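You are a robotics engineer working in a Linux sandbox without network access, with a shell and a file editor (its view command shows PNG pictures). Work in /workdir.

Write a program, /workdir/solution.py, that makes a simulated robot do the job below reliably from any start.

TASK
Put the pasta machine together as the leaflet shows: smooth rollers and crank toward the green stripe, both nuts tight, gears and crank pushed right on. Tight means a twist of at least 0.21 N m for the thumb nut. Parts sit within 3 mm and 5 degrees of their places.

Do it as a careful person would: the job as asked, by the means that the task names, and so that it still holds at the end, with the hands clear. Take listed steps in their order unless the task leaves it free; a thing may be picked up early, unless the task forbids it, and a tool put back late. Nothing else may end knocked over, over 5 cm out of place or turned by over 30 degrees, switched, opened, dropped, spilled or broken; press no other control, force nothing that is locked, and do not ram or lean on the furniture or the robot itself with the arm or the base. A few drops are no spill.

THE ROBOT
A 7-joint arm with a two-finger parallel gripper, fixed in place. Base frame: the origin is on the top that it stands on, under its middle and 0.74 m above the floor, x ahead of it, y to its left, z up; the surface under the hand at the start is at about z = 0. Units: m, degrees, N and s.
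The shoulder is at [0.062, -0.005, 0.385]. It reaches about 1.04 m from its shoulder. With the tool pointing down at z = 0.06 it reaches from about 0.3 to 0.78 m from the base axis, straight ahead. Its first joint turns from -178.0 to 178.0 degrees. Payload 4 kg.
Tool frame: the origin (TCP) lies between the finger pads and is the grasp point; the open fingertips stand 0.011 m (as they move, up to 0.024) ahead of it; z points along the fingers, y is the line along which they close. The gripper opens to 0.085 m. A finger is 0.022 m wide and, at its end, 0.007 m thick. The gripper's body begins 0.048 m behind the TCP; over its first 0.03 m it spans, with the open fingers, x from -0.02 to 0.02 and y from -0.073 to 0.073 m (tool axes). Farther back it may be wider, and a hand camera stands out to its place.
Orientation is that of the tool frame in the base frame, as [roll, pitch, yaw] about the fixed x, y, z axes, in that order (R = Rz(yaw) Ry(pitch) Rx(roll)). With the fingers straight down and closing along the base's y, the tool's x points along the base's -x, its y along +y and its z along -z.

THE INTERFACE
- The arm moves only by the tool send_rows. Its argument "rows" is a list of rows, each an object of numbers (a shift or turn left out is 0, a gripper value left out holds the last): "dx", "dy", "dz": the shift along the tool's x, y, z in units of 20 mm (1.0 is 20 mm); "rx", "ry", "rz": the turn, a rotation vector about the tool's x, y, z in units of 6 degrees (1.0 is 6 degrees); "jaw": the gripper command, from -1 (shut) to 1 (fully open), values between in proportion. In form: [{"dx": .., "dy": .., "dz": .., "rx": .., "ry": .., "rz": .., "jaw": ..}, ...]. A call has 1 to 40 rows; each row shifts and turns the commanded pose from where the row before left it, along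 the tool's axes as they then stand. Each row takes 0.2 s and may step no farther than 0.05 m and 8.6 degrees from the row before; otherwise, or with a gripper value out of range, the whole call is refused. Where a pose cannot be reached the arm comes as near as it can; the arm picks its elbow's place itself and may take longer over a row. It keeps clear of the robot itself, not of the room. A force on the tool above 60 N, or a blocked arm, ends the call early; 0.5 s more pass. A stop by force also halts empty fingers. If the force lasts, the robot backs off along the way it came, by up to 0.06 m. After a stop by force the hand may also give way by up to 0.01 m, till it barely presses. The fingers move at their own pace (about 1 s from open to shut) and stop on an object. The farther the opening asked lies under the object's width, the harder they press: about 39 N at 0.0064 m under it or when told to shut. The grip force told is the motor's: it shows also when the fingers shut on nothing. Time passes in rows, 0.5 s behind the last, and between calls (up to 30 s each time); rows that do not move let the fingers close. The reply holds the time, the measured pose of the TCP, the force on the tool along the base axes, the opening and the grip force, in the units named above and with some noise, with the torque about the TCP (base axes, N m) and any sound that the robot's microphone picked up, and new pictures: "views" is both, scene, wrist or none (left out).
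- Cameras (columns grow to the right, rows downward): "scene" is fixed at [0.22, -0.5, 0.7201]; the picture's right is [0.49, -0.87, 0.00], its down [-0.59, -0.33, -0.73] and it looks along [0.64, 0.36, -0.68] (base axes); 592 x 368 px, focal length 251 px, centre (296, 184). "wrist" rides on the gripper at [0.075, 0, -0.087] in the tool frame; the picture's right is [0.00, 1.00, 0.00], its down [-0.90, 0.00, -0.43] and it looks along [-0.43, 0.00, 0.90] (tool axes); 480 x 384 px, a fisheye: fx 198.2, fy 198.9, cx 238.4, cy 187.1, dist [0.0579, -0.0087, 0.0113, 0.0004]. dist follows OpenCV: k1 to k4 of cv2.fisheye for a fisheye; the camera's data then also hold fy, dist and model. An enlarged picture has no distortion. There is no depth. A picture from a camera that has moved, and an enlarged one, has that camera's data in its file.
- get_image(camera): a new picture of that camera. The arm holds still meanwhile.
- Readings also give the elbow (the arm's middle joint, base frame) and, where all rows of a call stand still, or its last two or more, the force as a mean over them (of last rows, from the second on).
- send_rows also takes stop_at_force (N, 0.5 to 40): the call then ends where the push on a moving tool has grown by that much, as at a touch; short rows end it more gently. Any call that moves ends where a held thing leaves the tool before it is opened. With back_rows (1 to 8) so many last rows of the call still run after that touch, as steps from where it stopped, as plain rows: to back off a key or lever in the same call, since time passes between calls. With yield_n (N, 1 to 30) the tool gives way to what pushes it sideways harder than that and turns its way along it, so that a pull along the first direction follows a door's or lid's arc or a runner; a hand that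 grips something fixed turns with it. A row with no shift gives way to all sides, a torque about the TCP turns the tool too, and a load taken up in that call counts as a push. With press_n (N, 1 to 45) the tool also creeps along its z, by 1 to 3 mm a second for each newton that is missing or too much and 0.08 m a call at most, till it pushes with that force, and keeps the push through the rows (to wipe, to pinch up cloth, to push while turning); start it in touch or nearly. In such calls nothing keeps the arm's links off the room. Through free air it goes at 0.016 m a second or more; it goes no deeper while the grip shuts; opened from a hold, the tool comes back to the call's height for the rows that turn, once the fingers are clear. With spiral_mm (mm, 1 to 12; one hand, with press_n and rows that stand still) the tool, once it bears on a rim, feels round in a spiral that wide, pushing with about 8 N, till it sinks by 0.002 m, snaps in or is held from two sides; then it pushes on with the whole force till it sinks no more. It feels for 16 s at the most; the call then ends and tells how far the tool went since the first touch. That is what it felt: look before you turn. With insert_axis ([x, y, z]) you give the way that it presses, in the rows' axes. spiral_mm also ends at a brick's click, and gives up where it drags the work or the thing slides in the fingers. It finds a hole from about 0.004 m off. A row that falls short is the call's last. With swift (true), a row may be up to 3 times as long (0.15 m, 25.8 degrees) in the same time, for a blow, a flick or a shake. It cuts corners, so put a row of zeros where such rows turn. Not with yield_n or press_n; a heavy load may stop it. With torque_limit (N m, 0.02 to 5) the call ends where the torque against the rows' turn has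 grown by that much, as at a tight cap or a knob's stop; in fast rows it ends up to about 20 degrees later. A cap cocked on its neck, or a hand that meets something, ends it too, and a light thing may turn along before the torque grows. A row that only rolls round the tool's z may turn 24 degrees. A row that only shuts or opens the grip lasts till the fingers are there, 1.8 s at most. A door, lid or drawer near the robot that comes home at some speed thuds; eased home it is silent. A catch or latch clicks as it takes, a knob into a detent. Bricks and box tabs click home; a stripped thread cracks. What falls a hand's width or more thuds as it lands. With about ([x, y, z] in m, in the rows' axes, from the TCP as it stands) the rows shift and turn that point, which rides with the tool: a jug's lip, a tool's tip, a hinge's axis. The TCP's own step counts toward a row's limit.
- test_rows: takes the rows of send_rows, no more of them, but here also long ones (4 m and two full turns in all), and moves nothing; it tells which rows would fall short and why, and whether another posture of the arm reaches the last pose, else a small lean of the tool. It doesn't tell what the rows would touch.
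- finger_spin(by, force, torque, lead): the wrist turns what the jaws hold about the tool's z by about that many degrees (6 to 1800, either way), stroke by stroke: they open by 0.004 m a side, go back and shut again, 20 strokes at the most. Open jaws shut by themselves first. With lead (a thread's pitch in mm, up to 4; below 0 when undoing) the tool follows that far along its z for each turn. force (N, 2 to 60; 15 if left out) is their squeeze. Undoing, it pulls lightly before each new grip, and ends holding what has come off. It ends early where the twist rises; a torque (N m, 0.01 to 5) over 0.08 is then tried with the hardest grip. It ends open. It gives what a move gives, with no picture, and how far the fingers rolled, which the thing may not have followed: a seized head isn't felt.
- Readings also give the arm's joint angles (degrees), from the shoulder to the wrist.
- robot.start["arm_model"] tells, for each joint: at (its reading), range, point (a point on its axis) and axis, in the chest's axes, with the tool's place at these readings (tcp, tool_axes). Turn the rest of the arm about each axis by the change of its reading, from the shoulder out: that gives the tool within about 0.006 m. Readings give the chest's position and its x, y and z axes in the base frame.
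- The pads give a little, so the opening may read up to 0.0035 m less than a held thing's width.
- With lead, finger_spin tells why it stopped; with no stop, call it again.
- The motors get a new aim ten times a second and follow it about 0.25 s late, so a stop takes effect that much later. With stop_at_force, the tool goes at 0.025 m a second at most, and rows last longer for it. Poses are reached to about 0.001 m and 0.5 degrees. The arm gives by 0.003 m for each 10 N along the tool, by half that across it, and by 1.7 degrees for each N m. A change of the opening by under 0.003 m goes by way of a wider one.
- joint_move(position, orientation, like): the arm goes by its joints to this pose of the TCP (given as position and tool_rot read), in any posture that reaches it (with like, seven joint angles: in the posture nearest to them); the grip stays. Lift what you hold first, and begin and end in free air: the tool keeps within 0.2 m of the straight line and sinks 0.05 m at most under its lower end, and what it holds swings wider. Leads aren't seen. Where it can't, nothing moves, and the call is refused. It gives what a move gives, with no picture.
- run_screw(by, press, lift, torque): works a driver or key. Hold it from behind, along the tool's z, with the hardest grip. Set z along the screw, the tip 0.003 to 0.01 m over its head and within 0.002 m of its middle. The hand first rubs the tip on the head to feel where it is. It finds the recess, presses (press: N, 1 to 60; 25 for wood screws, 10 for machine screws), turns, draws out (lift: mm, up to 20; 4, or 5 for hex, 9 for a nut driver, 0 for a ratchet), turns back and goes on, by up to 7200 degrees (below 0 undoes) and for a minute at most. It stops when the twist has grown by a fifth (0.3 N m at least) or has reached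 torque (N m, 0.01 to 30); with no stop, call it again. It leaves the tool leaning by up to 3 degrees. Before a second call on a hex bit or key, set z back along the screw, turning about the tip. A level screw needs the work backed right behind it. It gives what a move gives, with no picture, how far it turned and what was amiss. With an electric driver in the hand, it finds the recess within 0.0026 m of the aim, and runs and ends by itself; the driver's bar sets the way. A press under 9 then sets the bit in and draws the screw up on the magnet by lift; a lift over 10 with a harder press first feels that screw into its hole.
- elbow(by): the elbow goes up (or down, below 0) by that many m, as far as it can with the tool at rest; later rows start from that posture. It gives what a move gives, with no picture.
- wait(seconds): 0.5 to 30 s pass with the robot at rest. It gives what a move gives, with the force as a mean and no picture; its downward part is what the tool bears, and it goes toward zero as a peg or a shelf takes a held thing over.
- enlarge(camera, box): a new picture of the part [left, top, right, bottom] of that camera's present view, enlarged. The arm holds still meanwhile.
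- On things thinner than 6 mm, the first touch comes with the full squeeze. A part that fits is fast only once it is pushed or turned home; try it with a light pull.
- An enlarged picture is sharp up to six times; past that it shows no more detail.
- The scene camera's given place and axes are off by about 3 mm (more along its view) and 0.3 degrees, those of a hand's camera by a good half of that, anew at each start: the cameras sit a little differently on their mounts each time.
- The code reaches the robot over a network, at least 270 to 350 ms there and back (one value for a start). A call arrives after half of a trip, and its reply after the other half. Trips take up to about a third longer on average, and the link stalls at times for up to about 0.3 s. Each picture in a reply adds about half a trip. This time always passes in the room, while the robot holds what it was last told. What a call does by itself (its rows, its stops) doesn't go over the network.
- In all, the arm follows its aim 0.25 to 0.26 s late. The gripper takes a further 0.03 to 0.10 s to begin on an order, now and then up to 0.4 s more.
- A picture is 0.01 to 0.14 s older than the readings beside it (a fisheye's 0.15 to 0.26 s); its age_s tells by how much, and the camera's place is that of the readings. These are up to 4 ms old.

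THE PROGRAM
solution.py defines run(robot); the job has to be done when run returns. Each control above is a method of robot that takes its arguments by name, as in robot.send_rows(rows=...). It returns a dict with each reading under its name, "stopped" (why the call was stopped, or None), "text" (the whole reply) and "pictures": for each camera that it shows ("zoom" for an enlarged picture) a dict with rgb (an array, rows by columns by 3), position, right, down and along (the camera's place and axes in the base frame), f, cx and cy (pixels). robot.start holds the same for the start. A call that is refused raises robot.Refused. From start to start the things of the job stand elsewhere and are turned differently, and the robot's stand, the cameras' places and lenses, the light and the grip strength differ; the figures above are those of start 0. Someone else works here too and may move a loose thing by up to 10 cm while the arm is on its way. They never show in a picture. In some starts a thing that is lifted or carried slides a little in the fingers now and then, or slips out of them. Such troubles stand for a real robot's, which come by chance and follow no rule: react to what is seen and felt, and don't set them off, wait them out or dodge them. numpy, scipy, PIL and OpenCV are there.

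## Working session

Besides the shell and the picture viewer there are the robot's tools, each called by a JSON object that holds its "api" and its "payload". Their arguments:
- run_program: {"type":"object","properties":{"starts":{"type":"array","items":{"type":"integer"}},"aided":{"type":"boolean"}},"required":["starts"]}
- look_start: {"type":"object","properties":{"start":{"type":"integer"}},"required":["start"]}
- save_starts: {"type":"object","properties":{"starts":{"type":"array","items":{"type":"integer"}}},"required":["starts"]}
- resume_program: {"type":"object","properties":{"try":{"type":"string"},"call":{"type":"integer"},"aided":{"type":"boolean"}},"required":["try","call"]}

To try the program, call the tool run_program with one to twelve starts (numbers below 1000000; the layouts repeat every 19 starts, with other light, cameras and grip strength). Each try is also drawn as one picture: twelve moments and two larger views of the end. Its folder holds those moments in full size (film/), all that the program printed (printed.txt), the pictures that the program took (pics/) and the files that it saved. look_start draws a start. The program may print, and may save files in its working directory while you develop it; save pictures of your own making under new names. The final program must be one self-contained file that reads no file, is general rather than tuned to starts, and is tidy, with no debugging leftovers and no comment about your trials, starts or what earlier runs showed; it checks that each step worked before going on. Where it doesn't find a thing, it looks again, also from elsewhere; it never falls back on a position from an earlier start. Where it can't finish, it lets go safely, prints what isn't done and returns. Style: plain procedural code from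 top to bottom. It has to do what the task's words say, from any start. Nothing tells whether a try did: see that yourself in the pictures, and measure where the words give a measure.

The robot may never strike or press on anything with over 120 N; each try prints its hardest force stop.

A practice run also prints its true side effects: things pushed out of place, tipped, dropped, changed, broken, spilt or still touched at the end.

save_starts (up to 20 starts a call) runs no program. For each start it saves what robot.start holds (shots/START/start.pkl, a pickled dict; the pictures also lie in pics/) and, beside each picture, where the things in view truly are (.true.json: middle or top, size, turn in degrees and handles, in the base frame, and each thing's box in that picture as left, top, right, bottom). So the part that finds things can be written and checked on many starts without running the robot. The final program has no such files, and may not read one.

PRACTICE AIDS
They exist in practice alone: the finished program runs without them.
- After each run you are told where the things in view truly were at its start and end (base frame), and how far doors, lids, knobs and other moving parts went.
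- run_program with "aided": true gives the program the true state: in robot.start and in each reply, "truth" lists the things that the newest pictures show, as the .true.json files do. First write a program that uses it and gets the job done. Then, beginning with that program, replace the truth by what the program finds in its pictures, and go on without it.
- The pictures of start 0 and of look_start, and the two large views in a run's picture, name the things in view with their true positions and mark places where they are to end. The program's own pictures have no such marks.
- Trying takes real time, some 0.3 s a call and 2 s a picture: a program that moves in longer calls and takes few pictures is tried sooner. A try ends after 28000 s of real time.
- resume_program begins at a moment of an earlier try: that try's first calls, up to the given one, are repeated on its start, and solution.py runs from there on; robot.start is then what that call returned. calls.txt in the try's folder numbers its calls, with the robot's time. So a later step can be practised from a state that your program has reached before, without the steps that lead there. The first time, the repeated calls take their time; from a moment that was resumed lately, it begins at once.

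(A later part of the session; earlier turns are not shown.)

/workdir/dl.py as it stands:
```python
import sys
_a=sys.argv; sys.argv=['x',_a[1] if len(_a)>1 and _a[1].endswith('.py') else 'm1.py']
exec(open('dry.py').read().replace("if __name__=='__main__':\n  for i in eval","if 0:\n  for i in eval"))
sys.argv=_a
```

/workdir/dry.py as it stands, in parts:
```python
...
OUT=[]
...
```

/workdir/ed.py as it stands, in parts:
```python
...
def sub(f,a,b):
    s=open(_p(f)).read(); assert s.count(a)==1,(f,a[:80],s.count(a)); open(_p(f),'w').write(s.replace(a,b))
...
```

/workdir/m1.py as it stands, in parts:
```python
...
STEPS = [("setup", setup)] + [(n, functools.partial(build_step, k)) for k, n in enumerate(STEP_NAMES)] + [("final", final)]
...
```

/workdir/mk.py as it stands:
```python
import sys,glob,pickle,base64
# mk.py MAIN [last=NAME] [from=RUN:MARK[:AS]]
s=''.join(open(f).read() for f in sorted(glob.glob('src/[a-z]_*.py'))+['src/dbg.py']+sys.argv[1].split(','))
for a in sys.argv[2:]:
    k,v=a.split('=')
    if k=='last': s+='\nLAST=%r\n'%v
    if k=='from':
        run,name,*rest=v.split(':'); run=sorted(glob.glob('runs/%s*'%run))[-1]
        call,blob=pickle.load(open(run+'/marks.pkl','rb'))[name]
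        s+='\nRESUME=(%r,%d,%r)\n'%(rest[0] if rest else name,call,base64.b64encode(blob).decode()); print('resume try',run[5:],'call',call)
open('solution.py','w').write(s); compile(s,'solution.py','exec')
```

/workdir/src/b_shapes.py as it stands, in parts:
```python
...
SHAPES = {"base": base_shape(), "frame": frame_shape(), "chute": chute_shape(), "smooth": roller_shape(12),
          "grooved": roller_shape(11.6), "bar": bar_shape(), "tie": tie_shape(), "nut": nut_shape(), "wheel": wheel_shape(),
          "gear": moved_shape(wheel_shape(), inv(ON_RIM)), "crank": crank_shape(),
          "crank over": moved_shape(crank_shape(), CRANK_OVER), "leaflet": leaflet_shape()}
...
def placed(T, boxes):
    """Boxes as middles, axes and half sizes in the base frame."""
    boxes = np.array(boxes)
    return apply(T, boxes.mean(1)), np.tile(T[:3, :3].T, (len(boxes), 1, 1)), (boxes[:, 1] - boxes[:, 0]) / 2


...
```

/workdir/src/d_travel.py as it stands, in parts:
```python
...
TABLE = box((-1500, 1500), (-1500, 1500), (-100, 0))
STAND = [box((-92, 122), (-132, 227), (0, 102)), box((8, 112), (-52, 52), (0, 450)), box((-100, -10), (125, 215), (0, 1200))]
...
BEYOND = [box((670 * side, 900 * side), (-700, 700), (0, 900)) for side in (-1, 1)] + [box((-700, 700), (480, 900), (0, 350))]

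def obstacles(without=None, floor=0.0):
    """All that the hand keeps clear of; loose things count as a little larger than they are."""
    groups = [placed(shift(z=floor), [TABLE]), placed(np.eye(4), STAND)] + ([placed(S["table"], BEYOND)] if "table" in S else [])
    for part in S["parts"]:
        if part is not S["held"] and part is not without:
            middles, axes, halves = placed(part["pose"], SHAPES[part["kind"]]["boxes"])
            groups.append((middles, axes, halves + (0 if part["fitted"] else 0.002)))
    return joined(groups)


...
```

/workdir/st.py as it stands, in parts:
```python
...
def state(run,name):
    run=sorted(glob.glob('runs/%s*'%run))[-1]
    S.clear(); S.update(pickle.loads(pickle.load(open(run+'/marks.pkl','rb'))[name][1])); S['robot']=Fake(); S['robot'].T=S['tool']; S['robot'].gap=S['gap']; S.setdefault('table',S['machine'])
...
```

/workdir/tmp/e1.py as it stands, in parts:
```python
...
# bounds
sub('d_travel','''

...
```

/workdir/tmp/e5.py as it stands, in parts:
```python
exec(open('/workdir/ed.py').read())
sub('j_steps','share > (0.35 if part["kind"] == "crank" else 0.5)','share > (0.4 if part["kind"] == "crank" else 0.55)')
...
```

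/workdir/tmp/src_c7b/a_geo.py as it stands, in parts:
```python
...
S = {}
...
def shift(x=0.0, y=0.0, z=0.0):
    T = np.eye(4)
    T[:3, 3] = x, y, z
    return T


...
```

```bash
cd /workdir && cat src/h_plan.py src/i_hand.py
```

```text
# ---------------------------------------------------------------- choosing how to hold a part
# A grasp is the tool's pose in the part's axes, with the width held and a cost.
# It tilts about the line along which the fingers close, and leans across that line.

TILTS = (0, 10, -10, 20, -20, 30, -30, 38, -38, 45, -45, 52, -52)
BACK, OPEN, FLOOR = 0.06, 0.008, 1.6
BOTH_WAYS = (np.eye(4), turn(Z, 180))
PAD = np.stack(np.meshgrid(span(0.011, 0.001), [0], np.arange(-0.03, 0.0005, 0.001)), -1).reshape(-1, 3)


def grasp(cost, width, tip):
    return {"cost": cost, "width": width * MM, "pose": tip @ shift(z=-fingertip(width * MM))}


def pinch(cost, width, x, y, yaw, tilt, low, high, lean=0):
    """A grasp on two flat sides, with the pads bearing between two heights round x, y (mm)."""
    G = turn(Z, yaw) @ turn(X, lean) @ DOWN @ turn(Y, tilt)
    pad = apply(G, PAD)
    rise = low * MM - pad[:, 2].min() + abs(G[2, 1]) * ((width * MM + OPEN) / 2 + 0.007)
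    bearing = pad[pad[:, 2] + rise <= max(high * MM, pad[:, 2].min() + rise)].mean(0)
    return [grasp(cost + abs(tilt) + 4 * abs(lean), width, shift(x * MM - bearing[0], y * MM - bearing[1], rise) @ G)]


def clasp(cost, width, x, y, yaw, tilt, past, lean=0):
    """A grasp on something round that lies along x, with the fingertips about so many mm past its axis, if there is one."""
    radius = width / 2 * MM
    G = turn(Z, yaw) @ DOWN @ turn(Y, tilt)
    pad = apply(G, PAD)
    slant = 0.008 * abs(G[0, 2])
    deep = min(past * MM + slant, radius - FLOOR * MM - (radius + OPEN / 2 + 0.007) * abs(np.sin(np.radians(lean))))
    if deep < 0.0035 + slant / 2:
        return []
    rise = -deep - pad[:, 2].min()
    bearing = pad[np.abs(pad[:, 2] + rise) < 0.001].mean(0)
    tip = shift(x * MM, y * MM, radius) @ turn(X, lean) @ shift(-bearing[0], 0, rise) @ G
    return [grasp(cost + abs(tilt) + abs(lean), width, tip)]


def tipping(cost, yaw, tilt):
    """A slanting grasp on a gear that keeps the fingers off the table, lying as well as on its rim."""
    G = DOWN @ turn(Y, tilt)
    sine, cosine = np.abs(G[[0, 2], 2])
    tip = shift(np.sign(G[0, 2]) * (12 - FLOOR - 11 * cosine) * MM, 0, (FLOOR + 11 * sine) * MM)
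    return dict(grasp(cost, 24, turn(Z, yaw) @ tip @ G), lying=ON_RIM @ turn(Z, 180 * (G[0, 2] < 0) - yaw))


def by_cost(ways):
    return sorted(ways, key=lambda way: way["cost"])


def grasps(kind):
    """The ways to hold a part so that it can be fitted, the cheapest first."""
    ways = []
    for tilt in TILTS:
        for yaw in (0, 180):
            if kind == "frame":
                ways += pinch(0, 16, 0, 0, yaw + 90, tilt, 100, 124) + pinch(8, 16, 0, 0, yaw + 90, tilt, 108, 124)
            elif kind == "bar":
                ways += pinch(0, 16, 0, 0, yaw + 90, tilt, 14.8, 22.5)
            elif kind == "tie":
                ways += pinch(0, 18, 0, 0, yaw, tilt, FLOOR, 10)
            elif kind == "chute":
                for x in (0, -12, 12, -24, 24):
                    ways += pinch(abs(x), 12, x, 0, yaw, tilt, 47, 62)
            elif kind in ("smooth", "grooved"):
                for lean in (0, -9, 9):
                    ways += clasp(0, 24, 0, 0, yaw, tilt, 6, lean) + clasp(2, 24, 0, 0, yaw, tilt, 4, lean)
            elif kind == "nut" and tilt == 0:
                for more in range(0, 180, 18):
                    ways += pinch(0, 27.7, 0, 0, yaw + more, tilt, 3, 14)
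            elif kind == "wheel" and tilt == 0:
                ways += clasp(0, 24, -11.5, 0, yaw, 0, 5) + clasp(0, 24, 11.5, 0, yaw, 0, 5)
            elif family(kind) == "crank" and (-tilt if yaw else tilt) in (0, 10, 20):
                ways += clasp(0 if tilt else 18, 20, 60, 70 if kind == "crank" else -70, yaw, tilt, 6)
    return by_cost(ways)


def shifting_grasps(kind):
    """All the ways to hold a part that only has to go to another spot of the table."""
    sides = {"tie": (18, 0, 1.3, 10), "bar": (16, 90, 10, 22.5), "frame": (16, 90, 100, 124)}
    ways = grasps(kind)
    for tilt in TILTS:
        for yaw in (0, 180):
            if kind in sides:
                width, turned, low, high = sides[kind]
                for lean in (6, -6, 11, -11):
                    ways += pinch(40, width, 0, 0, yaw + turned, tilt, low, high, lean)
                for x in (-25, 25) * (kind == "tie"):
                    ways += pinch(30, width, x, 0, yaw, tilt, FLOOR, high)
            elif kind in ("nut", "gear"):
                for more in range(0, 180, 18):
                    ways += pinch(0, 27.7 if kind == "nut" else 24, 0, 0, yaw + more, tilt, FLOOR, 14)
            elif kind == "wheel":
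                ways += clasp(0, 24, 0, 0, yaw, tilt, 6) + pinch(5, 14, 0, 0, yaw + 90, tilt, 6, 22)
            elif family(kind) == "crank":
                side = 1 if kind == "crank" else -1
                for y in (25, 35, 45):
                    ways += pinch(abs(y - 35) / 3, 5, 25.5, side * y, yaw + 90, tilt, 4, 16.5)
                for x, y in ((5, 0), (10, 0), (48, 70), (64, 70)):
                    ways += clasp(5, 20, x, side * y, yaw, tilt, 6)
            elif kind in ("smooth", "grooved"):
                for x, lean in ((-25, 0), (25, 0), (0, 14), (0, -14)):
                    ways += clasp(20, 24, x, 0, yaw, tilt, 6, lean)
    return by_cost(ways)


# Where a part that lies anyhow can be held: width, closing line, the axis that it is round about (if any), region.
ROLLER_SITES = [(24, Y, X, box((-45, 45), (0, 0), (12, 12)))]
SITES = {"frame": [(16, X, None, box((0, 0), (-62, 62), (18, 124)))]
         + [(width, Y, None, box((-7, 7), (y, y), (30, 80))) for width, y in ((24, 0), (24, 0), (14, -55), (14, 55))],
         "chute": [(12, Y, None, box((-50, 50), (0, 0), (48, 62)))], "smooth": ROLLER_SITES, "grooved": ROLLER_SITES,
         "bar": [(16, X, None, box((0, 0), (-50, 50), (14, 25)))]
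         + [(width, Y, None, box((-9, 9), (y, y), (-2, 12))) for width, y in ((51.6, 0), (32.6, -34.5), (32.6, 34.5))],
         "tie": [(18, Y, None, box((-60, 60), (0, 0), (1, 9))), (10, Z, None, box((-60, 60), (-7, 7), (5, 5)))],
         "nut": [(27.7, Y, Z, box((0, 0), (0, 0), (2, 12))), (14, Z, None, box((-12, 12), (-12, 12), (7, 7)))],
         "gear": [(24, Y, Z, box((0, 0), (0, 0), (2, 12))), (14, Z, None, box((-10, 10), (-10, 10), (7, 7)))],
         "crank": [(5, X, None, box((25.5, 25.5), (15, 55), (5, 15))), (13, Z, None, box((25.5, 25.5), (15, 55), (10, 10))),
                   (20, Y, X, box((36, 74), (70, 70), (10, 10))), (20, Y, X, box((4, 18), (0, 0), (10, 10)))]}


def resting(kind, axis, angles):
    """Poses in which a part, turned by each angle about the axis, just touches the table under its middle."""
    poses = [turned_in_place(kind, UPRIGHT, turn(axis, angle)) for angle in angles]
    return [shift(z=-corners_of(SHAPES[kind], T)[:, 2].min()) @ T for T in poses]


def ways_to_rest(kind):
    """The kinds as which a part can be laid on the table, the most useful first, each with the poses to let it go in."""
    if kind in ("smooth", "grooved"):
        return [(kind, [turned_in_place(kind, UPRIGHT, turn(X, roll)) for roll in range(-60, 61, 10)])]
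    if kind == "gear":
        return [("wheel", [ON_RIM @ turn(Z, spin) for spin in range(0, 360, 10)]), (kind, resting(kind, X, (0, 180)))]
    if kind == "crank":
        return [(kind, [UPRIGHT]), ("crank over", [CRANK_OVER])]
    angles = {"bar": (0, 0, 12, -12), "tie": (0, 0, 180, 180, 45, -45, 135, -135), "nut": (0, 180)}.get(kind, [0])
    return [(kind, resting(kind, Y if kind == "bar" else X, angles))]


def holds_from_any_side(kind, T, rests):
    """Grasps on a part that lies anyhow, each with a pose in which it can be let go, the cheapest first."""
    shape = SHAPES[kind]
    body = np.vstack([body_points(kind, 0)[:1500], outline(shape, Z, 0.0015)[0]])
    holds = []
    for _ in range(40000):
        width, closing, axis, region = SITES[kind][RANDOM.integers(len(SITES[kind]))]
        rest = rests[RANDOM.integers(len(rests))]
        spin, swing, aside, deep = RANDOM.uniform([0, 0, -0.007, 0.0035], [360, 360, 0.007, 0.011])
        axes = (UPRIGHT if axis is None else turn(axis, spin))[:3, :3] @ np.roll(np.eye(3), closing.argmax() - 1, 0)
        tip = pose(RANDOM.uniform(*region), axes) @ turn(Y, swing) @ shift(aside, 0, deep)
        slants = np.degrees(np.arccos(np.clip([-place[2] @ tip[:, 2] for place in (T, rest)], -1, 1)))
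        if slants.max() > (85 if kind in ("frame", "chute") else 60):
            continue
        way = grasp(np.hypot(*slants) * 0.7, width, tip)
        fingers = np.array(finger_boxes(way["width"] + OPEN))
        higher = max(FLOOR * MM - corners_of({"boxes": fingers}, rest @ way["pose"])[:, 2].min(), 0)
        bearing = np.all([within(apply(tip, PAD + Y * side * (width / 2 - 1.2) * MM), shape, 0) for side in (-1, 1)], axis=0)
        if higher > 0.014 or bearing.sum() < 25:
            continue
        points = apply(inv(way["pose"]), body)[:, None]
        fingers = np.vstack([finger_boxes(way["width"] + OPEN / 2), hand_boxes(way["width"] + OPEN)[-6:]])
        if np.all((points > fingers[:, 0] - 0.001) & (points < fingers[:, 1] + 0.001), axis=2).any():
            continue
        lever = np.linalg.norm(apply(tip, PAD[bearing].mean(0)) - body[:1500].mean(0))
        cost = way["cost"] + 2500 / bearing.sum() + 700 * lever + 3000 * higher + 10 * (np.abs(rest[2, :3]).max() < 0.9)
        holds += [dict(way, cost=cost, pose=way["pose"] @ turned, lying=shift(z=higher) @ rest) for turned in BOTH_WAYS]
        if len(holds) > 1500:
            break
    clear = [hold for hold in holds if corners_of({"boxes": hand_boxes(hold["width"])}, hold["lying"] @ hold["pose"])[:, 2].min() > 0.001]
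    return by_cost(clear)


def astride_fin():
    """Poses and openings with which the fingers stand loosely on both sides of the chute's fin, the least slanting first."""
    for lean in (0, 15, -15, 22, -22, 29, -29, 36, -36):
        gap, slope = 0.024 + abs(lean) * 0.0002, np.radians(lean)
        for tilt in (0, 15, -15, 30, -30):
            height = 0.044 + gap / 2 * abs(np.sin(slope)) + 0.011 * abs(np.sin(np.radians(tilt)))
            for yaw in (0, 180):
                tip = shift(0, 0.006 * np.tan(slope), height) @ turn(X, lean) @ turn(Z, yaw) @ DOWN @ turn(Y, tilt)
                yield tip @ shift(z=-fingertip(gap)), gap


def room_for(poses, gap, world):
    """The least clearance of the empty hand at the poses, or -1 where the arm cannot take one of them."""
    if any(joints_for(T) is None for T in poses):
        return -1
    room = 0.04
    for T in poses:
        room = min(room, clearance(moving_boxes(T, gap, False), world))
        if room < 0.001:
            break
    return room


def room_to_pick(kind, place, way, world):
    T = place @ way["pose"]
    way_in = [T, T @ shift(z=-0.015), T @ shift(z=-0.035), T @ shift(z=-BACK), shift(z=0.025) @ T]
    room = room_for(way_in, way["width"] + OPEN, world)
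    if room < 0.001 or "lying" in way or family(kind) not in ("chute", "crank"):
        return room
    return min(room, clearance(placed(T, hand_boxes(way["width"] + OPEN)), placed(place, SHAPES[kind]["boxes"])))


def room_to_put(goal, hold, world):
    T = goal["pose"] @ hold.get("lying", np.eye(4)) @ hold["pose"]
    way = [shift(*(goal["entry"] * k)) @ T for k in (1, 0.5, 0.15, 0)] + [shift(*move) @ T for move in goal.get("onward", [])[::3]]
    return room_for(way + [way[-1] @ shift(z=-0.02), way[-1] @ shift(z=-0.04)], hold["width"] + 0.006, world)


def best_way(part, ways, goals):
    """The cheapest grasp and goal with room at both ends, or None."""
    world = obstacles(part)
    pairs = sorted((way["cost"] + goal["cost"], i, j) for i, way in enumerate(ways) for j, goal in enumerate(goals))
    at_pick, best = {}, None
    for cost, i, j in pairs:
        if best is not None and cost >= best[0]:
            break
        if i not in at_pick:
            at_pick[i] = room_to_pick(part["kind"], part["pose"], ways[i], world)
        if at_pick[i] < 0.001:
            continue
        room = room_to_put(goals[j], ways[i], world)
        if room >= 0.001:
            ends = part["pose"], goals[j]["pose"] @ ways[i].get("lying", np.eye(4))
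            first, last = (joints_for(T @ ways[i]["pose"]) for T in ends)
            cost += max(0.003 - min(room, at_pick[i]), 0) * 2000
            cost += (max(abs(first[6]), abs(last[6]), 130) - 130) / 8 + 25 - min(first[5], last[5], 25)
            if best is None or cost < best[0]:
                best = cost, ways[i], dict(goals[j], pose=ends[1], spot=goals[j]["pose"])
    return None if best is None else best[1:]


def can_pick(kind, place, ways, world):
    return any(room_to_pick(kind, place, way, world) >= 0.001 for way in ways)


def suited(kind, goals, world):
    """The cheaper grasps with which a part can be brought to one of the goals."""
    ways = []
    for way in grasps(kind):
        if ways and way["cost"] > ways[0]["cost"] + 25:
            break
        if any(room_to_put(goal, way, world) >= 0.001 for goal in goals):
            ways.append(way)
    return ways


def goal_at(x, y, z, turned, entry, cost=0.0):
    """A place on the machine (mm, its axes) and the way back out of it, from where the part is brought in."""
    return {"pose": S["machine"] @ shift(x * MM, y * MM, z * MM) @ turned, "cost": cost,
            "entry": S["machine"][:3, :3] @ np.array(entry) * MM}


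def room_on_table(points, world):
    """How far each point of the table is from the nearest thing and from the table's front edge."""
    room = apply(inv(S["table"]), points)[..., 1] + 0.245
    for middle, axes, half in zip(*world):
        if middle[2] > 0:
            beyond = np.abs((points - middle * [1, 1, 0]) @ axes.T) - half
            room = np.minimum(room, np.linalg.norm(np.maximum(beyond, 0), axis=-1))
    return room


def way_to_free_spot(part, holds, kind, ways, world):
    """One of the holds, and a goal on the open table from which the part, then of that kind, can be taken in one of the ways."""
    around = obstacles(part)
    holds = [hold for hold in holds if room_to_pick(part["kind"], part["pose"], hold, around) >= 0.001]
    if not holds or not ways:
        return None
    near = part["pose"][:3, 3]
    x, y = np.meshgrid(span(0.55, 0.005), span(0.3, 0.005))
    room = room_on_table(apply(S["table"], np.dstack([x, y, 0 * x])), world).astype(np.float32)
    rim = apply(holds[0].get("lying", UPRIGHT), outline(SHAPES[part["kind"]], Z, 0.01)[0]) * [1, 1, 0]
    spots = np.stack(np.meshgrid(span(0.44, 0.02), span(0.2, 0.02), [0]), -1).reshape(-1, 3)
    middles = apply(S["table"], spots)
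    out = np.linalg.norm(middles[:, :2] - SHOULDER[:2], axis=1)
    options = []
    for yaw in range(0, 360, 30):
        points = spots[:, None] + apply(turn(Z, yaw), rim - rim.mean(0))
        least = sample(room, (points[..., :2] + [0.55, 0.3]) / 0.005).min(1)
        costs = 250 * np.maximum(0.07 - least, 0) + 40 * np.abs(out - 0.46) + 10 * np.linalg.norm(middles - near, axis=1)
        options += [(costs[i], yaw, i) for i in np.nonzero((least > 0.012) & (out > 0.26) & (out < 0.7))[0]]
    goals, tried = [], []
    for cost, yaw, i in sorted(options):
        if len(goals) == 30 or len(tried) == 900:
            break
        if all(yaw != other or np.linalg.norm(spots[i] - spot) > 0.05 for other, spot in tried):
            tried.append((yaw, spots[i]))
            goal = {"pose": S["table"] @ flat(*spots[i, :2], yaw) @ shift(*-rim.mean(0)), "entry": Z * 0.03, "cost": cost}
            if can_pick(kind, goal["pose"], ways, world) and any(room_to_put(goal, hold, around) >= 0.001 for hold in holds):
                goals.append(goal)
    return best_way(part, holds, goals)


# ---------------------------------------------------------------- taking, checking and letting go

def draw_out():
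    """Draw the held part slowly clear of what it lay on or in; returns whether it came free."""
    start, world, boxes = S["tool"], obstacles(), SHAPES[S["held"]["kind"]]["boxes"]
    paths = []
    for way in (Z, -start[:3, 2]):
        path = [shift(*way * far) @ start for far in np.arange(0.025, 0.22, 0.01)]
        clear = [clearance(placed(T @ S["grip"], boxes), world) > 0.008 for T in path[:-1]] + [True]
        paths.append(path[:clear.index(True) + 1])
    for path in sorted(paths, key=lambda path: room_for(path, S["gap"], world) < 0):
        if not follow(path[-1:], step=0.005, stop_at_force=10) or not holding():
            return True
        follow([start], step=0.005, stop_at_force=10)
    return False


def take(part, way):
    """Grip a loose part and lift it; returns whether it is in the hand."""
    kind, G = part["kind"], way["pose"]
    part["tries"] = part.get("tries", 0) + 1
    set_gap(way["width"] + OPEN)
    travel(part["pose"] @ G @ shift(z=-BACK))
    before = part["pose"]
    close = photograph(corners_of(SHAPES[kind], before, 0.012), "close_" + kind)
    seen, share = fit_close(kind, before, [close], level_moves(part), others_than(part))
    log("  close", kind, fmt(inv(before) @ seen), "%.2f" % share)
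    if share < 0.4 or apart(before, seen)[0] > 0.005:
        return False
    part["pose"] = seen
    T = seen @ G
    if follow([T @ shift(z=-0.035), T], rest=1, stop_at_force=6) and apart(S["tool"], T)[0] > 0.002:
        follow([T @ shift(z=-BACK)])
        return False
    off = untwist(inv(S["tool"]) @ T) * [1, 0, 1, 0, 1, 0]
    set_gap(0)
    S["held"], S["grip"], S["width"] = part, twist(off) @ inv(G), way["width"]
    if not holding() or (part["astray"] and not draw_out()):
        let_go(OPEN)
        return False
    if not part["astray"]:
        follow([shift(z=0.025) @ S["tool"]], step=0.008)
    still_holding()
    part["tries"] = 0
    return True


def let_go(opening=0.006):
    """Open the fingers a little and draw them back."""
    set_gap(S["width"] + opening)
    S["held"] = None
    follow([S["tool"] @ shift(z=-0.04)], step=0.012)


def check_grip():
    """Measure from a picture how far the held part has slid down and turned between the fingers; returns whether it has."""
    kind, T = S["held"]["kind"], S["tool"] @ S["grip"]
    view = photograph(corners_of(SHAPES[kind], T, 0.008), "held_" + kind)
    pads = inv(T) @ tool_of(view) @ shift(z=fingertip(S["gap"]) - 0.006)
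    middle, closing = pads[:3, 3], pads[:3, 1]
    down = unit(closing * (T[2, :3] @ closing) - T[2, :3])
    # The last two moves only take up the play of the fingers and the camera.
    free = np.array([np.r_[down, 0, 0, 0], np.r_[np.cross(middle, closing), closing],
                     np.r_[closing, 0, 0, 0], np.r_[np.cross(middle, down), down]])
    others = others_than(S["held"])
    seen, share = fit_close(kind, T, [view], free, others, 0.0003)
    ranges = np.arange(-0.002, {"frame": 0.026, "chute": 0.014}.get(kind, 0.006), 0.001), span(0.24, 0.02)
    starts = [T] + ([] if kind in TEETH or share > 0.8 else slide_to_edges(SHAPES[kind], T, [view], ranges, free[:2], others, 2.5))
    moved, better = max((fit_close(kind, start, [view], free, others, 0.002) for start in starts), key=lambda result: result[1])
    log("  held", kind, fmt(inv(pads) @ inv(T) @ seen @ pads), "%.2f" % share, fmt(inv(pads) @ inv(T) @ moved @ pads), "%.2f" % better)
    if better > share + 0.15:
        seen, share = moved, better
    slid, turned = np.linalg.lstsq(free.T, untwist(inv(T) @ seen), rcond=None)[0][:2]
    if share < 0.55 or (abs(slid) < 0.002 and abs(turned) < np.radians(1.5)):
        return False
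    S["grip"] = S["grip"] @ shift(*middle + down * slid) @ turn(closing, np.degrees(turned)) @ shift(*-middle)
    log("  SLID %.1f %.1f" % (slid / MM, np.degrees(turned)))
    return True


def entry_of(goal):
    return shift(*goal["entry"]) @ goal["pose"] @ inv(S["grip"])


def bring(goal):
    """Carry the held part to where it enters its goal."""
    travel(entry_of(goal))
    check_grip()


def set_down(goal):
    """Put the held part on the table."""
    bring(goal)
    follow([shift(z=0.004) @ goal["pose"] @ inv(S["grip"])], step=0.005, stop_at_force=4)
    follow([shift(z=-0.001) @ goal["pose"] @ inv(S["grip"])], step=0.001, stop_at_force=2)
    part = S["held"]
    let_go(OPEN)
    part.update(as_it_lies(part["kind"], goal["pose"]))


def put_back():
    """Open the hand; what is still in it is first brought back toward its old place and lowered till it rests."""
    part = S["held"]
    if S["gap"] > 0.003:
        S["width"] = S["gap"]
        with contextlib.suppress(Trouble):
            travel(entry_of({"pose": part["pose"], "entry": Z * 0.04}))
        follow([shift(z=-S["tool"][2, 3]) @ S["tool"]], step=0.004, stop_at_force=3)
    part["pose"] = S["tool"] @ S["grip"]
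    let_go(OPEN)
    return part


def shift_aside(part, ways, world):
    """Move a part to a free spot from which it can be taken in one of the ways; returns whether that could be tried."""
    kind = part["kind"]
    plan = way_to_free_spot(part, shifting_grasps(kind), kind, ways, world)
    log("stage", kind, plan and (fmt(plan[0]["pose"] @ DOWN), fmt(inv(S["machine"]) @ plan[1]["pose"])))
    if plan is not None and take(part, plan[0]):
        set_down(plan[1])
    return plan is not None


def stand_up(part, ways, world):
    """Tip a gear onto its rim at a free spot; returns whether that could be tried."""
    slants = [tipping(cost, yaw, tilt) for tilt, cost in ((-50, 0), (-44, 4), (42, 10), (48, 10)) for yaw in range(0, 360, 20)]
    plan = way_to_free_spot(part, slants, "wheel", ways, world)
    log("stand", plan and (fmt(plan[0]["pose"] @ DOWN), fmt(inv(S["machine"]) @ plan[1]["spot"])))
    if plan is not None and take(part, plan[0]):
        set_down(plan[1])
    return plan is not None


def lay_down(part):
    """Bring a part that is astray to a free spot, right way up or else on a side from which it can be set right."""
    world, kind = obstacles(part), part["kind"]
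    options = ways_to_rest(kind) + [(None, [rest]) for rest in resting(kind, Y, (-90, 90)) if kind in ("frame", "bar")]
    for name, rests in options:
        holds = holds_from_any_side(kind, part["pose"], rests)
        holds = list(itertools.islice((hold for hold in holds if room_to_pick(kind, part["pose"], hold, world) >= 0.001), 40))
        if name is not None:
            onward = [way for way in grasps(name) or shifting_grasps(name) if way["cost"] < 15]
        else:
            onward = holds and [dict(hold, pose=rests[0] @ hold["pose"]) for hold in holds_from_any_side(kind, rests[0], options[0][1])[:10]]
        plan = way_to_free_spot(part, holds, name or kind, onward, world)
        log("stage lay", name, len(holds), plan and (plan[0]["width"], round(plan[0]["cost"]), fmt(plan[0]["pose"] @ DOWN), fmt(inv(S["machine"]) @ plan[1]["pose"])))
        if plan is not None:
            if take(part, plan[0]):
                set_down(plan[1])
            return True
    return False


def slide_chute(part, ways, world):
    """Slide the chute over the table by its fin till it can be taken; returns whether that could be tried."""
    options = [(far * side, grips) for grips in (ways, grasps("chute")) for far in np.arange(0.03, 0.22, 0.015) for side in (1, -1)]
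    for far, grips in options:
        path = [part["pose"] @ shift(y=k) for k in np.linspace(0, far, 7)]
        eaves = [apply(T, [(x, y, 0) for x in span(0.064, 0.016) for y in (-0.055, 0.055)]) for T in path[1:]]
        ends = [path[-1] @ shift(y=-k * np.sign(far)) for k in (0, 0.012)]
        if room_on_table(np.array(eaves), world).min() < 0.004 or not all(can_pick("chute", T, grips, world) for T in ends):
            continue
        for G, gap in astride_fin():
            hands = [T @ G for T in path]
            if room_for(hands + [hands[k] @ shift(z=-BACK) for k in (0, -1)], gap, world) < 0.004:
                continue
            log("stage drag%d" % (far * 1000), fmt(G @ DOWN))
            set_gap(gap)
            travel(hands[0] @ shift(z=-BACK))
            if not follow([hands[0]], step=0.005, stop_at_force=5):
                follow([hands[-1]], step=0.005, stop_at_force=12)
                part["pose"] = shift(*(S["tool"] - hands[0])[:2, 3]) @ part["pose"] @ shift(y=-0.005 * np.sign(far))
            follow([S["tool"] @ shift(z=-0.04)], step=0.012)
            return True
    return False


def clear_round(part):
    """Shift the nearest loose neighbour well away from a part; returns whether that could be tried."""
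    own = footprint(part["kind"], part["pose"])
    kept_free = placed(shift(*middle_of(part)[:2]), [box((-220, 220), (-220, 220), (0, 2))])
    near = [other for other in others_than(part) if not (other["fitted"] or other["astray"] or other["kind"] == "leaflet")]
    near.sort(key=lambda other: (clearance(own, footprint(other["kind"], other["pose"])), apart(other["pose"], part["pose"])[0]))
    for other in near[:3]:
        easy = [way for way in shifting_grasps(other["kind"]) if way["cost"] < 15]
        if in_sight(other) and shift_aside(other, easy, joined([obstacles(other), kept_free])):
            return True
    return False


def fetch(kind, goals):
    """Take a part of a kind so that it can go to one of the goals, by way of a free spot if need be; returns that goal."""
    awkward = []
    for attempt in range(14):
        if not loose_parts(kind):
            find_again(kind, [])
        parts = [part for part in loose_parts(kind) if not any(part is other for other in awkward)]
        if not parts:
            break
        part = min(parts, key=lambda part: (not part["astray"], part["kind"] != kind, apart(part["pose"], goals[0]["pose"])[0]))
        if part.get("tries", 0) > 1 or not in_sight(part):
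            find_again(kind, [forget(part)])
            continue
        world = obstacles(part)
        fitting = [dict(goal, pose=goal["pose"] @ CRANK_OVER) for goal in goals] if part["kind"] == "crank over" else goals
        plan = best_way(part, grasps(part["kind"]), fitting)
        log("plan", part["kind"], fmt(inv(S["machine"]) @ part["pose"]), plan and (fmt(plan[0]["pose"] @ DOWN), fmt(inv(S["machine"]) @ plan[1]["pose"])))
        if plan is not None:
            if take(part, plan[0]):
                return plan[1]
            continue
        if part["astray"]:
            tried = lay_down(part)
        elif part["kind"] == "gear":
            tried = stand_up(part, suited(kind, goals, world), world) or shift_aside(part, shifting_grasps("gear")[:1], world)
        else:
            ways = suited(part["kind"], fitting, world)
            tried = shift_aside(part, ways, world) or kind == "chute" and slide_chute(part, ways, world)
        if not tried and (len(parts) > 1 or not clear_round(part)):
            awkward.append(part)
    raise Trouble("it could not be taken")
```

```bash
cd /workdir && cat tmp/t35.py; cat dall.sh; cat st.py; cat ed.py; cat lg.sh
```

```text
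exec(open('st.py').read())
state('023_start35','frame1'); S['robot'].last=0.03
part=loose_parts('tie')[0]
built = [placed(place_of(k), SHAPES[BUILD[k][0]]["boxes"]) for k in range(len(BUILD))]
ground = [placed(np.eye(4), [TABLE] + STAND)]+[placed(p["pose"], SHAPES[p["kind"]]["boxes"]) for p in S["parts"] if p["kind"] in ("base", "leaflet")]
ways=shifting_grasps('tie')
for n in (0,1,2,3,4,6,7,8,9):
    w=joined(ground+built[:n]); ok=[x for x in ways if room_to_pick('tie',part['pose'],x,w)>=0.001]
    w2=joined([obstacles(part)]+built[:n]); ok2=[x for x in ways if room_to_pick('tie',part['pose'],x,w2)>=0.001]
    print(n,[round(x['cost']) for x in ok][:12],[round(x['cost']) for x in ok2][:12])
print(Counter(why('tie',part['pose'],x,obstacles(part)) for x in ways if x['cost']<55))
print([(p['kind'],fmt(inv(S['machine'])@p['pose'])) for p in others_than(part)])
#!/bin/bash
# dall.sh [seed] [layouts]
L=${2:-list(range(19))}
python3 dry.py m1.py "($L)[0::2]" ${1:-0} > tmp/d0.txt 2>&1 &
python3 dry.py m1.py "($L)[1::2]" ${1:-0} > tmp/d1.txt 2>&1
wait; cat tmp/d0.txt tmp/d1.txt | sed 's/stage //g; s/TROUBLE/!!/g; s/it could not be taken/ntk/g; s/ calls [0-9]*//' | sort -n
# exec this: state(run, mark) loads S from a run's marks, with the fake robot
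exec(open('dl.py').read())
from collections import Counter
def state(run,name):
    run=sorted(glob.glob('runs/%s*'%run))[-1]
    S.clear(); S.update(pickle.loads(pickle.load(open(run+'/marks.pkl','rb'))[name][1])); S['robot']=Fake(); S['robot'].T=S['tool']; S['robot'].gap=S['gap']; S.setdefault('table',S['machine'])
def why(kind,place,way,world):
    T=place@way['pose']
    way_in=[T,T@shift(z=-0.015),T@shift(z=-0.035),T@shift(z=-BACK),shift(z=0.025)@T]
    for U in way_in:
        if joints_for(U) is None:
            q=joints_for(U,90)
            return 'ik' if q is None else 'j'+''.join(str(k+1) for k in range(7) if not JOINT_LOW[k]<q[k]<JOINT_HIGH[k])
    for U in way_in:
        mb=moving_boxes(U,way['width']+OPEN,False)
        if clearance(mb,world)<0.001:
            for j in range(len(world[0])):
                for i in range(len(mb[0])):
                    if clearance(tuple(a[i:i+1] for a in mb),tuple(a[j:j+1] for a in world))<0.001: return 'h%d-w%d@%s'%(i,j,np.round(apply(inv(S['machine']),world[0][j])*1000).astype(int))
    return 'ok' if room_to_pick(kind,place,way,world)>=0.001 else 'own'
def why_put(goal,hold,world):
    T = goal["pose"] @ hold.get("lying", np.eye(4)) @ hold["pose"]
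    way = [shift(*(goal["entry"] * k)) @ T for k in (1, 0.5, 0.15, 0)] + [shift(*move) @ T for move in goal.get("onward", [])[::3]]
    way+=[way[-1] @ shift(z=-0.02), way[-1] @ shift(z=-0.04)]
    for U in way:
        if joints_for(U) is None:
            q=joints_for(U,90)
            return 'ik' if q is None else 'j'+''.join(str(k+1) for k in range(7) if not JOINT_LOW[k]<q[k]<JOINT_HIGH[k])
    for U in way:
        mb=moving_boxes(U,hold['width']+0.006,False)
        if clearance(mb,world)<0.001:
            for j in range(len(world[0])):
                for i in range(len(mb[0])):
                    if clearance(tuple(a[i:i+1] for a in mb),tuple(a[j:j+1] for a in world))<0.001: return 'h%d-w%d@%s'%(i,j,np.round(apply(inv(S['machine']),world[0][j])*1000).astype(int))
    return 'ok'
def _p(f): return '/workdir/'+f if f.endswith('.py') else '/workdir/src/'+f+'.py'
def sub(f,a,b):
    s=open(_p(f)).read(); assert s.count(a)==1,(f,a[:80],s.count(a)); open(_p(f),'w').write(s.replace(a,b))
def cut(f,a,b,new):
    s=open(_p(f)).read(); assert s.count(a)==1,(f,a,s.count(a)); i=s.index(a); j=s.index(b,i+1) if b else len(s); open(_p(f),'w').write(s[:i]+new+s[j:])
#!/bin/bash
# lg.sh RUN [from-mark] : log without routine motion lines
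f=$(ls -d runs/$1* | tail -1)/log.txt
sed -n "/MARK ${2:-}/,\$p" $f | grep -v "^   still" | awk '/^    #/ { if ($0 ~ /stopped|went|refus|spiral|click|thud|sound|crack|fell|slid/) print; next } {print}' | cut -c1-${W:-230}
```

```bash
cd /workdir && python3 - <<'E'
exec(open('/workdir/ed.py').read())
sub('d_travel','''def obstacles(without=None, floor=0.0):
    """All that the hand keeps clear of; loose things count as a little larger than they are."""
    groups = [placed(shift(z=floor), [TABLE]), placed(np.eye(4), STAND)] + ([placed(S["table"], BEYOND)] if "table" in S else [])
    for part in S["parts"]:
        if part is not S["held"] and part is not without:
''','''def obstacles(without=None, floor=0.0, kinds=SHAPES):
    """All that the hand keeps clear of; loose things count as a little larger than they are."""
    groups = [placed(shift(z=floor), [TABLE]), placed(np.eye(4), STAND)] + ([placed(S["table"], BEYOND)] if "table" in S else [])
    for part in S["parts"]:
        if part is not S["held"] and part is not without and part["kind"] in kinds:
''')
sub('j_steps','''    ground = [placed(np.eye(4), [TABLE] + STAND)]
    ground += [placed(part["pose"], SHAPES[part["kind"]]["boxes"]) for part in S["parts"] if part["kind"] in ("base", "leaflet")]
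''','''    ground = [obstacles(kinds=("base", "leaflet"))]
''')
E
python3 mk.py m1.py; cat dry.py | head -120; ls tmp/*.pkl; grep -n "SHAPES\b *=" -n src/*.py
```

```text
# dry run of the planner: no physics, no pictures.  python3 dry.py MAINS layouts [seed]
exec(open('tdet.py').read().split("if __name__")[0])
for f in sys.argv[1].split(','): exec(compile(open(f).read(),f,'exec'))
LAY=pickle.load(open('tmp/layouts.pkl','rb'))
KNOWN=[(470.5,-95.5,135),(540.7,-95.5,135),(540.7,95.5,45),(470.5,95.5,45),(540.5,166.5,45),(450,115,180),(450,315,180),(505.5,-60.3,135)]
OUT=[]
VERB='-v' in sys.argv
def log(*a):
    s=' '.join(str(x) for x in a)
    if VERB: print(s)
    elif s.startswith(('stage','TROUBLE','stand None')): OUT.append(s)
def trace(r): pass
def snap(*a,**k): pass
class Fake:
    class Refused(Exception): pass
    def __init__(s): s.T=flat(0.36,0.25,0,0.33)@DOWN; s.gap=0.085; s.t=0; s.calls=0
    def reply(s,stopped=None):
        q=joints_for(s.T,40); s.calls+=1; s.t+=0.9
        if q is None: OUT.append('unreachable'); q=np.zeros(7)
        return {'position':s.T[:3,3].copy(),'tool_rot':Rotation.from_matrix(s.T[:3,:3]).as_euler('xyz',degrees=True),'finger_gap':s.gap,'contact_force':[0,0,0],'wrist_torque':[0,0,0],'joint angles':q,'stopped':stopped,'text':''}
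    def send_rows(s,rows,**o):
        for r in rows:
            d=np.array([r.get(k,0) for k in('dx','dy','dz')])*0.02
            s.T=s.T@twist(np.r_[d,np.radians(6)*np.array([r.get(k,0) for k in('rx','ry','rz')])])
            s.t+=max(0.2,np.linalg.norm(d)/0.025 if 'stop_at_force' in o else 0)
            if 'jaw' in r:
                s.gap=(r['jaw']+1)*0.0425; s.t+=0.6
                if r['jaw']==-1: s.gap=s.last-OPEN
                s.last=s.gap
        return s.reply()
    def elbow(s,by): return s.reply()
    def finger_spin(s,**k): s.gap=0.042; return s.reply('the twist at the wrist rose to the torque asked for')
def photograph(*a,**k): S['robot'].t+=1; return {}
def refine(part,*a,**k): S['aim']=part; return 0.9
def fit_close(kind,T,*a): S["aim"]={"kind":kind}; return T,0.9
def seen_in_place(part): return True
def locate_machine(): pass
def recover(mishap): raise RuntimeError(str(mishap))
def find_again(*a): raise Trouble('find_again')
_push=push_home
def push_home(*a): _push(*a); return True
_spin=tighten
def tighten(*a): S['robot'].z=a[1][2,3]; return _spin(*a)
def check_grip(): S['robot'].t+=1; return False
def look_again(part):
    return look_at_table(middle_of(part)*[1,1,0],0.19,0.38)
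def survey(*a): OUT.append('SURVEY')
def layout(i,seed=0):
    M,P=LAY[i]; M=min((flat(x*MM,y*MM,a) for x,y,a in KNOWN),key=lambda K:apart(K,M)[0]+apart(K,M)[1]/100)
    S.clear(); S.update(held=None,mount=np.zeros(6),machine=M,table=M,robot=Fake())
    S['parts']=[{'kind':'base','pose':M,'fitted':True},{'kind':'leaflet','pose':M@shift(y=0.2),'fitted':False}]+[{'kind':k,'pose':T,'fitted':False} for k,T in P]
    rng=np.random.default_rng(seed*100+i)
    def free(kind,T,skip=None,gap=0.02):
        m=apply(inv(M),corners_of(SHAPES[kind],T))
        return m[:,1].min()>-0.25 and clearance(footprint(kind,T),joined([placed(np.eye(4),STAND)]+[footprint(p['kind'],p['pose']) for p in S['parts'] if p is not skip]))>gap
    for k in range(300):
        if (k or not seed) and clearance(footprint('leaflet',S['parts'][1]['pose']),joined([footprint(p['kind'],p['pose']) for p in S['parts'][2:]]))>0.005: break
        S['parts'][1]['pose']=M@shift(rng.uniform(-0.12,0.1),rng.uniform(0.15,0.24))@turn(Z,rng.uniform(-8,8))
    while True:
        T=M@shift(rng.uniform(-0.25,0.25),rng.uniform(-0.22,0.1))
        if free('nut',T): break
    S['parts'].append({'kind':'nut','pose':T,'fitted':False})
    if seed:
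        for p in [S['parts'][j] for j in rng.permutation(np.arange(2,len(S['parts'])))[:5]]:
            for k in range(50):
                a=rng.uniform(0,6.28); r=rng.uniform(0.03,0.1); T=shift(r*np.cos(a),r*np.sin(a))@p['pose']@turn(Z,rng.uniform(-15,15))
                if free(p['kind'],T,p,0.015): p['pose']=T; break
    for p in S['parts']: p['astray']=False
    note(S['robot'].reply())
if __name__=='__main__':
  for i in eval(sys.argv[2]):
    layout(i,int(sys.argv[3]) if len(sys.argv)>3 and sys.argv[3].isdigit() else 0); OUT.clear(); t=time.time(); res=[]
    for name,step in STEPS[1:-1]:
        n=len(OUT); t1=time.time()
        try: step()
        except (Trouble,RuntimeError) as e: OUT.append('TROUBLE %s'%e); S['held']=None
        if len(OUT)>n: res.append(name+': '+'; '.join(dict.fromkeys(o if VERB else (o[:6]+o.split()[1]+(' None' if o.endswith('None') else '') if o.startswith('stage') else o) for o in OUT[n:])))
        if time.time()-t1>8: res.append('%s slow %.0f'%(name,time.time()-t1))
    print(i,'cpu %.0f sim %.0f calls %d'%(time.time()-t,S['robot'].t,S['robot'].calls),' | '.join(res),flush=True)
tmp/c0.pkl
tmp/c1.pkl
tmp/g0.pkl
tmp/g1.pkl
tmp/lay0.pkl
tmp/lay1.pkl
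tmp/lay10.pkl
tmp/lay11.pkl
tmp/lay12.pkl
tmp/lay13.pkl
tmp/lay14.pkl
tmp/lay15.pkl
tmp/lay16.pkl
tmp/lay17.pkl
tmp/lay18.pkl
tmp/lay2.pkl
tmp/lay3.pkl
tmp/lay4.pkl
tmp/lay5.pkl
tmp/lay6.pkl
tmp/lay7.pkl
tmp/lay8.pkl
tmp/lay9.pkl
tmp/layouts.pkl
src/b_shapes.py:178:SHAPES = {"base": base_shape(), "frame": frame_shape(), "chute": chute_shape(), "smooth": roller_shape(12),
```

```bash
cd /workdir && cat dl.py; cat > tmp/t35b.py <<'E'
exec(open('st.py').read())
for run in sys.argv[1:]:
    state(run,'frame1'); S['robot'].last=0.03; OUT.clear(); res=[]
    for name,step in STEPS[1:-1]:
        n=len(OUT)
        try: step()
        except (Trouble,RuntimeError) as e: OUT.append('TROUBLE %s'%e); S['held']=None
        if len(OUT)>n: res.append(name+': '+'; '.join(o[:40] for o in OUT[n:]))
    print(run,' | '.join(res),flush=True)
E
python3 tmp/t35b.py 023_start35 2>&1 | tail -5
```

```text
import sys
_a=sys.argv; sys.argv=['x',_a[1] if len(_a)>1 and _a[1].endswith('.py') else 'm1.py']
exec(open('dry.py').read().replace("if __name__=='__main__':\n  for i in eval","if 0:\n  for i in eval"))
sys.argv=_a
023_start35 frame1: stage tie ('(-0.0 -2.3 27.8 | 6.0 -0.0 - | nut1: stage nut ('(-2.6 0.0 27.2 | 0.0 -10.0 0
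```

```bash
cd /workdir && grep -n "\blog(\|\btrace(\|\bkeep(\|\bdump(\|\bfmt(\|\bmark(\|\bsnap(\|photograph(\|look_at_table(\|name" src/[a-k]_*.py | grep -v "^src/j_steps\|^src/i_hand" | cut -c1-220
```

```text
src/c_arm.py:43:    trace(reply)
src/d_travel.py:110:        log("refused", refusal)
src/d_travel.py:120:    log("UNFLIP")
src/e_see.py:15:    logs = np.log(cv2.GaussianBlur(view["rgb"].astype(np.float32), (0, 0), 1.0) + 10)
src/e_see.py:47:def photograph(points, name="zoom"):
src/e_see.py:55:    keep(name, picture)
src/f_machine.py:12:    green = np.log(top[..., 1] / np.maximum(top[..., 0], top[..., 2])) * seen
src/f_machine.py:115:        keep("wide", wide)
src/f_machine.py:122:            view = photograph(corners_of(SHAPES["base"], guess, 0.03), "base")
src/f_machine.py:127:            log("base guess", fmt(guess), share)
src/f_machine.py:139:        views.append(photograph(apply(T, [(x, y, 0.01) for x in (-0.11, 0.11) for y in (-0.08, 0.08)]), "cal"))
src/f_machine.py:141:            views.append(photograph(apply(T, [(0.08 * side, 0, 0.16)]), "caltip"))
src/f_machine.py:145:    log("cal", fmt(T), share, S["mount"][:3] * 1000, np.degrees(S["mount"][3:]))
src/g_survey.py:62:    r, g, b = np.moveaxis(np.log(plan + 6), 2, 0)
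src/g_survey.py:103:        inner = {name: np.minimum(weight, ramp(out, -1, 1)) for name, weight in inner.items()}
src/g_survey.py:107:    named = [name for name in inner if name != "any"]
src/g_survey.py:108:    shares = np.sqrt([inner[name].sum() for name in named])
src/g_survey.py:109:    tints = {name: share / shares.sum() * (inner[name] / inner[name].sum() - (name != "hole") * rim / rim.sum())
src/g_survey.py:110:             for name, share in zip(named, shares)}
src/g_survey.py:120:    images = {name: (cv2.pyrDown(image) if coarse else cv2.GaussianBlur(image, (0, 0), 0.6))
src/g_survey.py:121:              for name, image in ((name, image.astype(np.float32)) for name, image in layers[level].items())}
src/g_survey.py:124:        tint, edge = (sum(cv2.filter2D(images[name], -1, weights.astype(np.float32), borderType=cv2.BORDER_CONSTANT)
src/g_survey.py:125:                          for name, weights in group.items())
src/g_survey.py:211:def look_at_table(spot, half, height=0.44, name="survey"):
src/g_survey.py:221:                return photograph(spot + half * np.c_[np.cos(around), np.sin(around), 0 * around], name)
src/g_survey.py:242:    views = [look_at_table(apply(S["table"], (x + offset, y + offset / 2, 0)), 0.2) for x, y in spots]
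src/g_survey.py:258:    log("   still", part["kind"], "%.2f" % score[max(row - 1, 0):row + 2, max(column - 1, 0):column + 2].max())
src/g_survey.py:265:    view = look_at_table(middle, 0.19, 0.38, "again")
src/g_survey.py:277:            log("   moved", other["kind"], [(f["score"], fmt(f["pose"])) for f in found])
src/g_zstray.py:32:                views.append(photograph(block, "round"))
src/g_zstray.py:192:    places = [place_of(step) @ OTHER_WAY_UP.get(name, UPRIGHT) for step, (name, *_) in enumerate(BUILD) if family(name) == kind]
src/g_zstray.py:196:    for (T, share), m in zip(fits, merits): log("    found", kind, fmt(inv(S["machine"]) @ T), "share %.2f merit %.2f" % (share, m))
src/g_zstray.py:213:    for name, found in options:
src/g_zstray.py:214:        level = levelled(name, found)
src/g_zstray.py:216:        if np.abs(corners_of(SHAPES[name], level) - corners_of(SHAPES[name], found)).max() < 0.0045:
src/g_zstray.py:217:            return {"kind": name, "pose": level, "fitted": False, "astray": False}
src/g_zstray.py:231:    log("  FOUND", S["parts"][-1]["kind"], S["parts"][-1]["astray"], fmt(inv(S["machine"]) @ S["parts"][-1]["pose"]))
```

```bash
cd /workdir && (./dall.sh 0; ./dall.sh 3) 2>&1 | cut -c1-230
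```

```text
0 cpu 29 sim 895 chute: chute None; bar; drag-105
1 cpu 35 sim 981 chute: chute | roller1: tie | nut1: nut | crank: crank
2 cpu 29 sim 887 nut2: nut | crank: crank
3 cpu 24 sim 920 roller1: tie
4 cpu 27 sim 917 nut1: nut | nut2: nut
5 cpu 26 sim 913 nut1: nut | crank: crank
6 cpu 31 sim 965 roller1: tie | nut1: nut
7 cpu 21 sim 901 chute: chute None; drag45 | roller4: bar
8 cpu 26 sim 898 nut1: nut
9 cpu 28 sim 946 roller1: tie | nut1: nut
10 cpu 22 sim 969 chute: chute None; drag45; chute | roller1: tie | crank: crank
11 cpu 25 sim 985 chute: chute | nut1: nut | crank: crank
12 cpu 20 sim 930 chute: chute | roller1: tie | crank: crank
13 cpu 26 sim 888 roller1: tie | crank: crank
14 cpu 22 sim 920 chute: chute None; drag-75 | roller1: tie
15 cpu 21 sim 876 chute: chute
16 cpu 18 sim 893 nut1: nut
17 cpu 26 sim 941 chute: chute | roller1: tie | crank: crank
18 cpu 24 sim 961 chute: chute | roller1: tie | nut2: nut | crank: crank
0 cpu 18 sim 936 chute: chute None; bar; drag-105 | roller3: bar
1 cpu 21 sim 944 chute: chute | nut1: nut | crank: crank
2 cpu 27 sim 988 chute: chute | roller1: tie | nut1: nut | nut2: nut | crank: crank
3 cpu 23 sim 948 roller1: tie | nut2: nut
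4 cpu 25 sim 854 
5 cpu 29 sim 949 roller1: tie | nut1: nut | crank: crank
6 cpu 38 sim 975 roller1: tie | roller2: smooth | roller2 slow 11 | nut1: nut
7 cpu 32 sim 944 chute: chute None; bar; nut; smooth; !! ntk | chute slow 8
8 cpu 32 sim 897 nut1: nut
9 cpu 33 sim 903 roller1: tie | nut1: nut
10 cpu 28 sim 954 chute: chute None; drag105 | tie: tie | crank: crank
11 cpu 31 sim 945 chute: chute | nut1: nut | crank: crank
12 cpu 37 sim 959 chute: chute | roller1: tie | nut2: nut | crank: crank
13 cpu 39 sim 919 roller1: tie | nut2: nut | crank: crank
14 cpu 28 sim 953 chute: chute None; drag-194 | roller1: tie | nut2: nut
15 cpu 36 sim 927 chute: chute | nut2: nut
16 cpu 31 sim 892 nut2: nut
17 cpu 32 sim 940 chute: chute | nut1: nut | crank: crank
18 cpu 31 sim 931 chute: chute | roller1: tie | crank: crank
```

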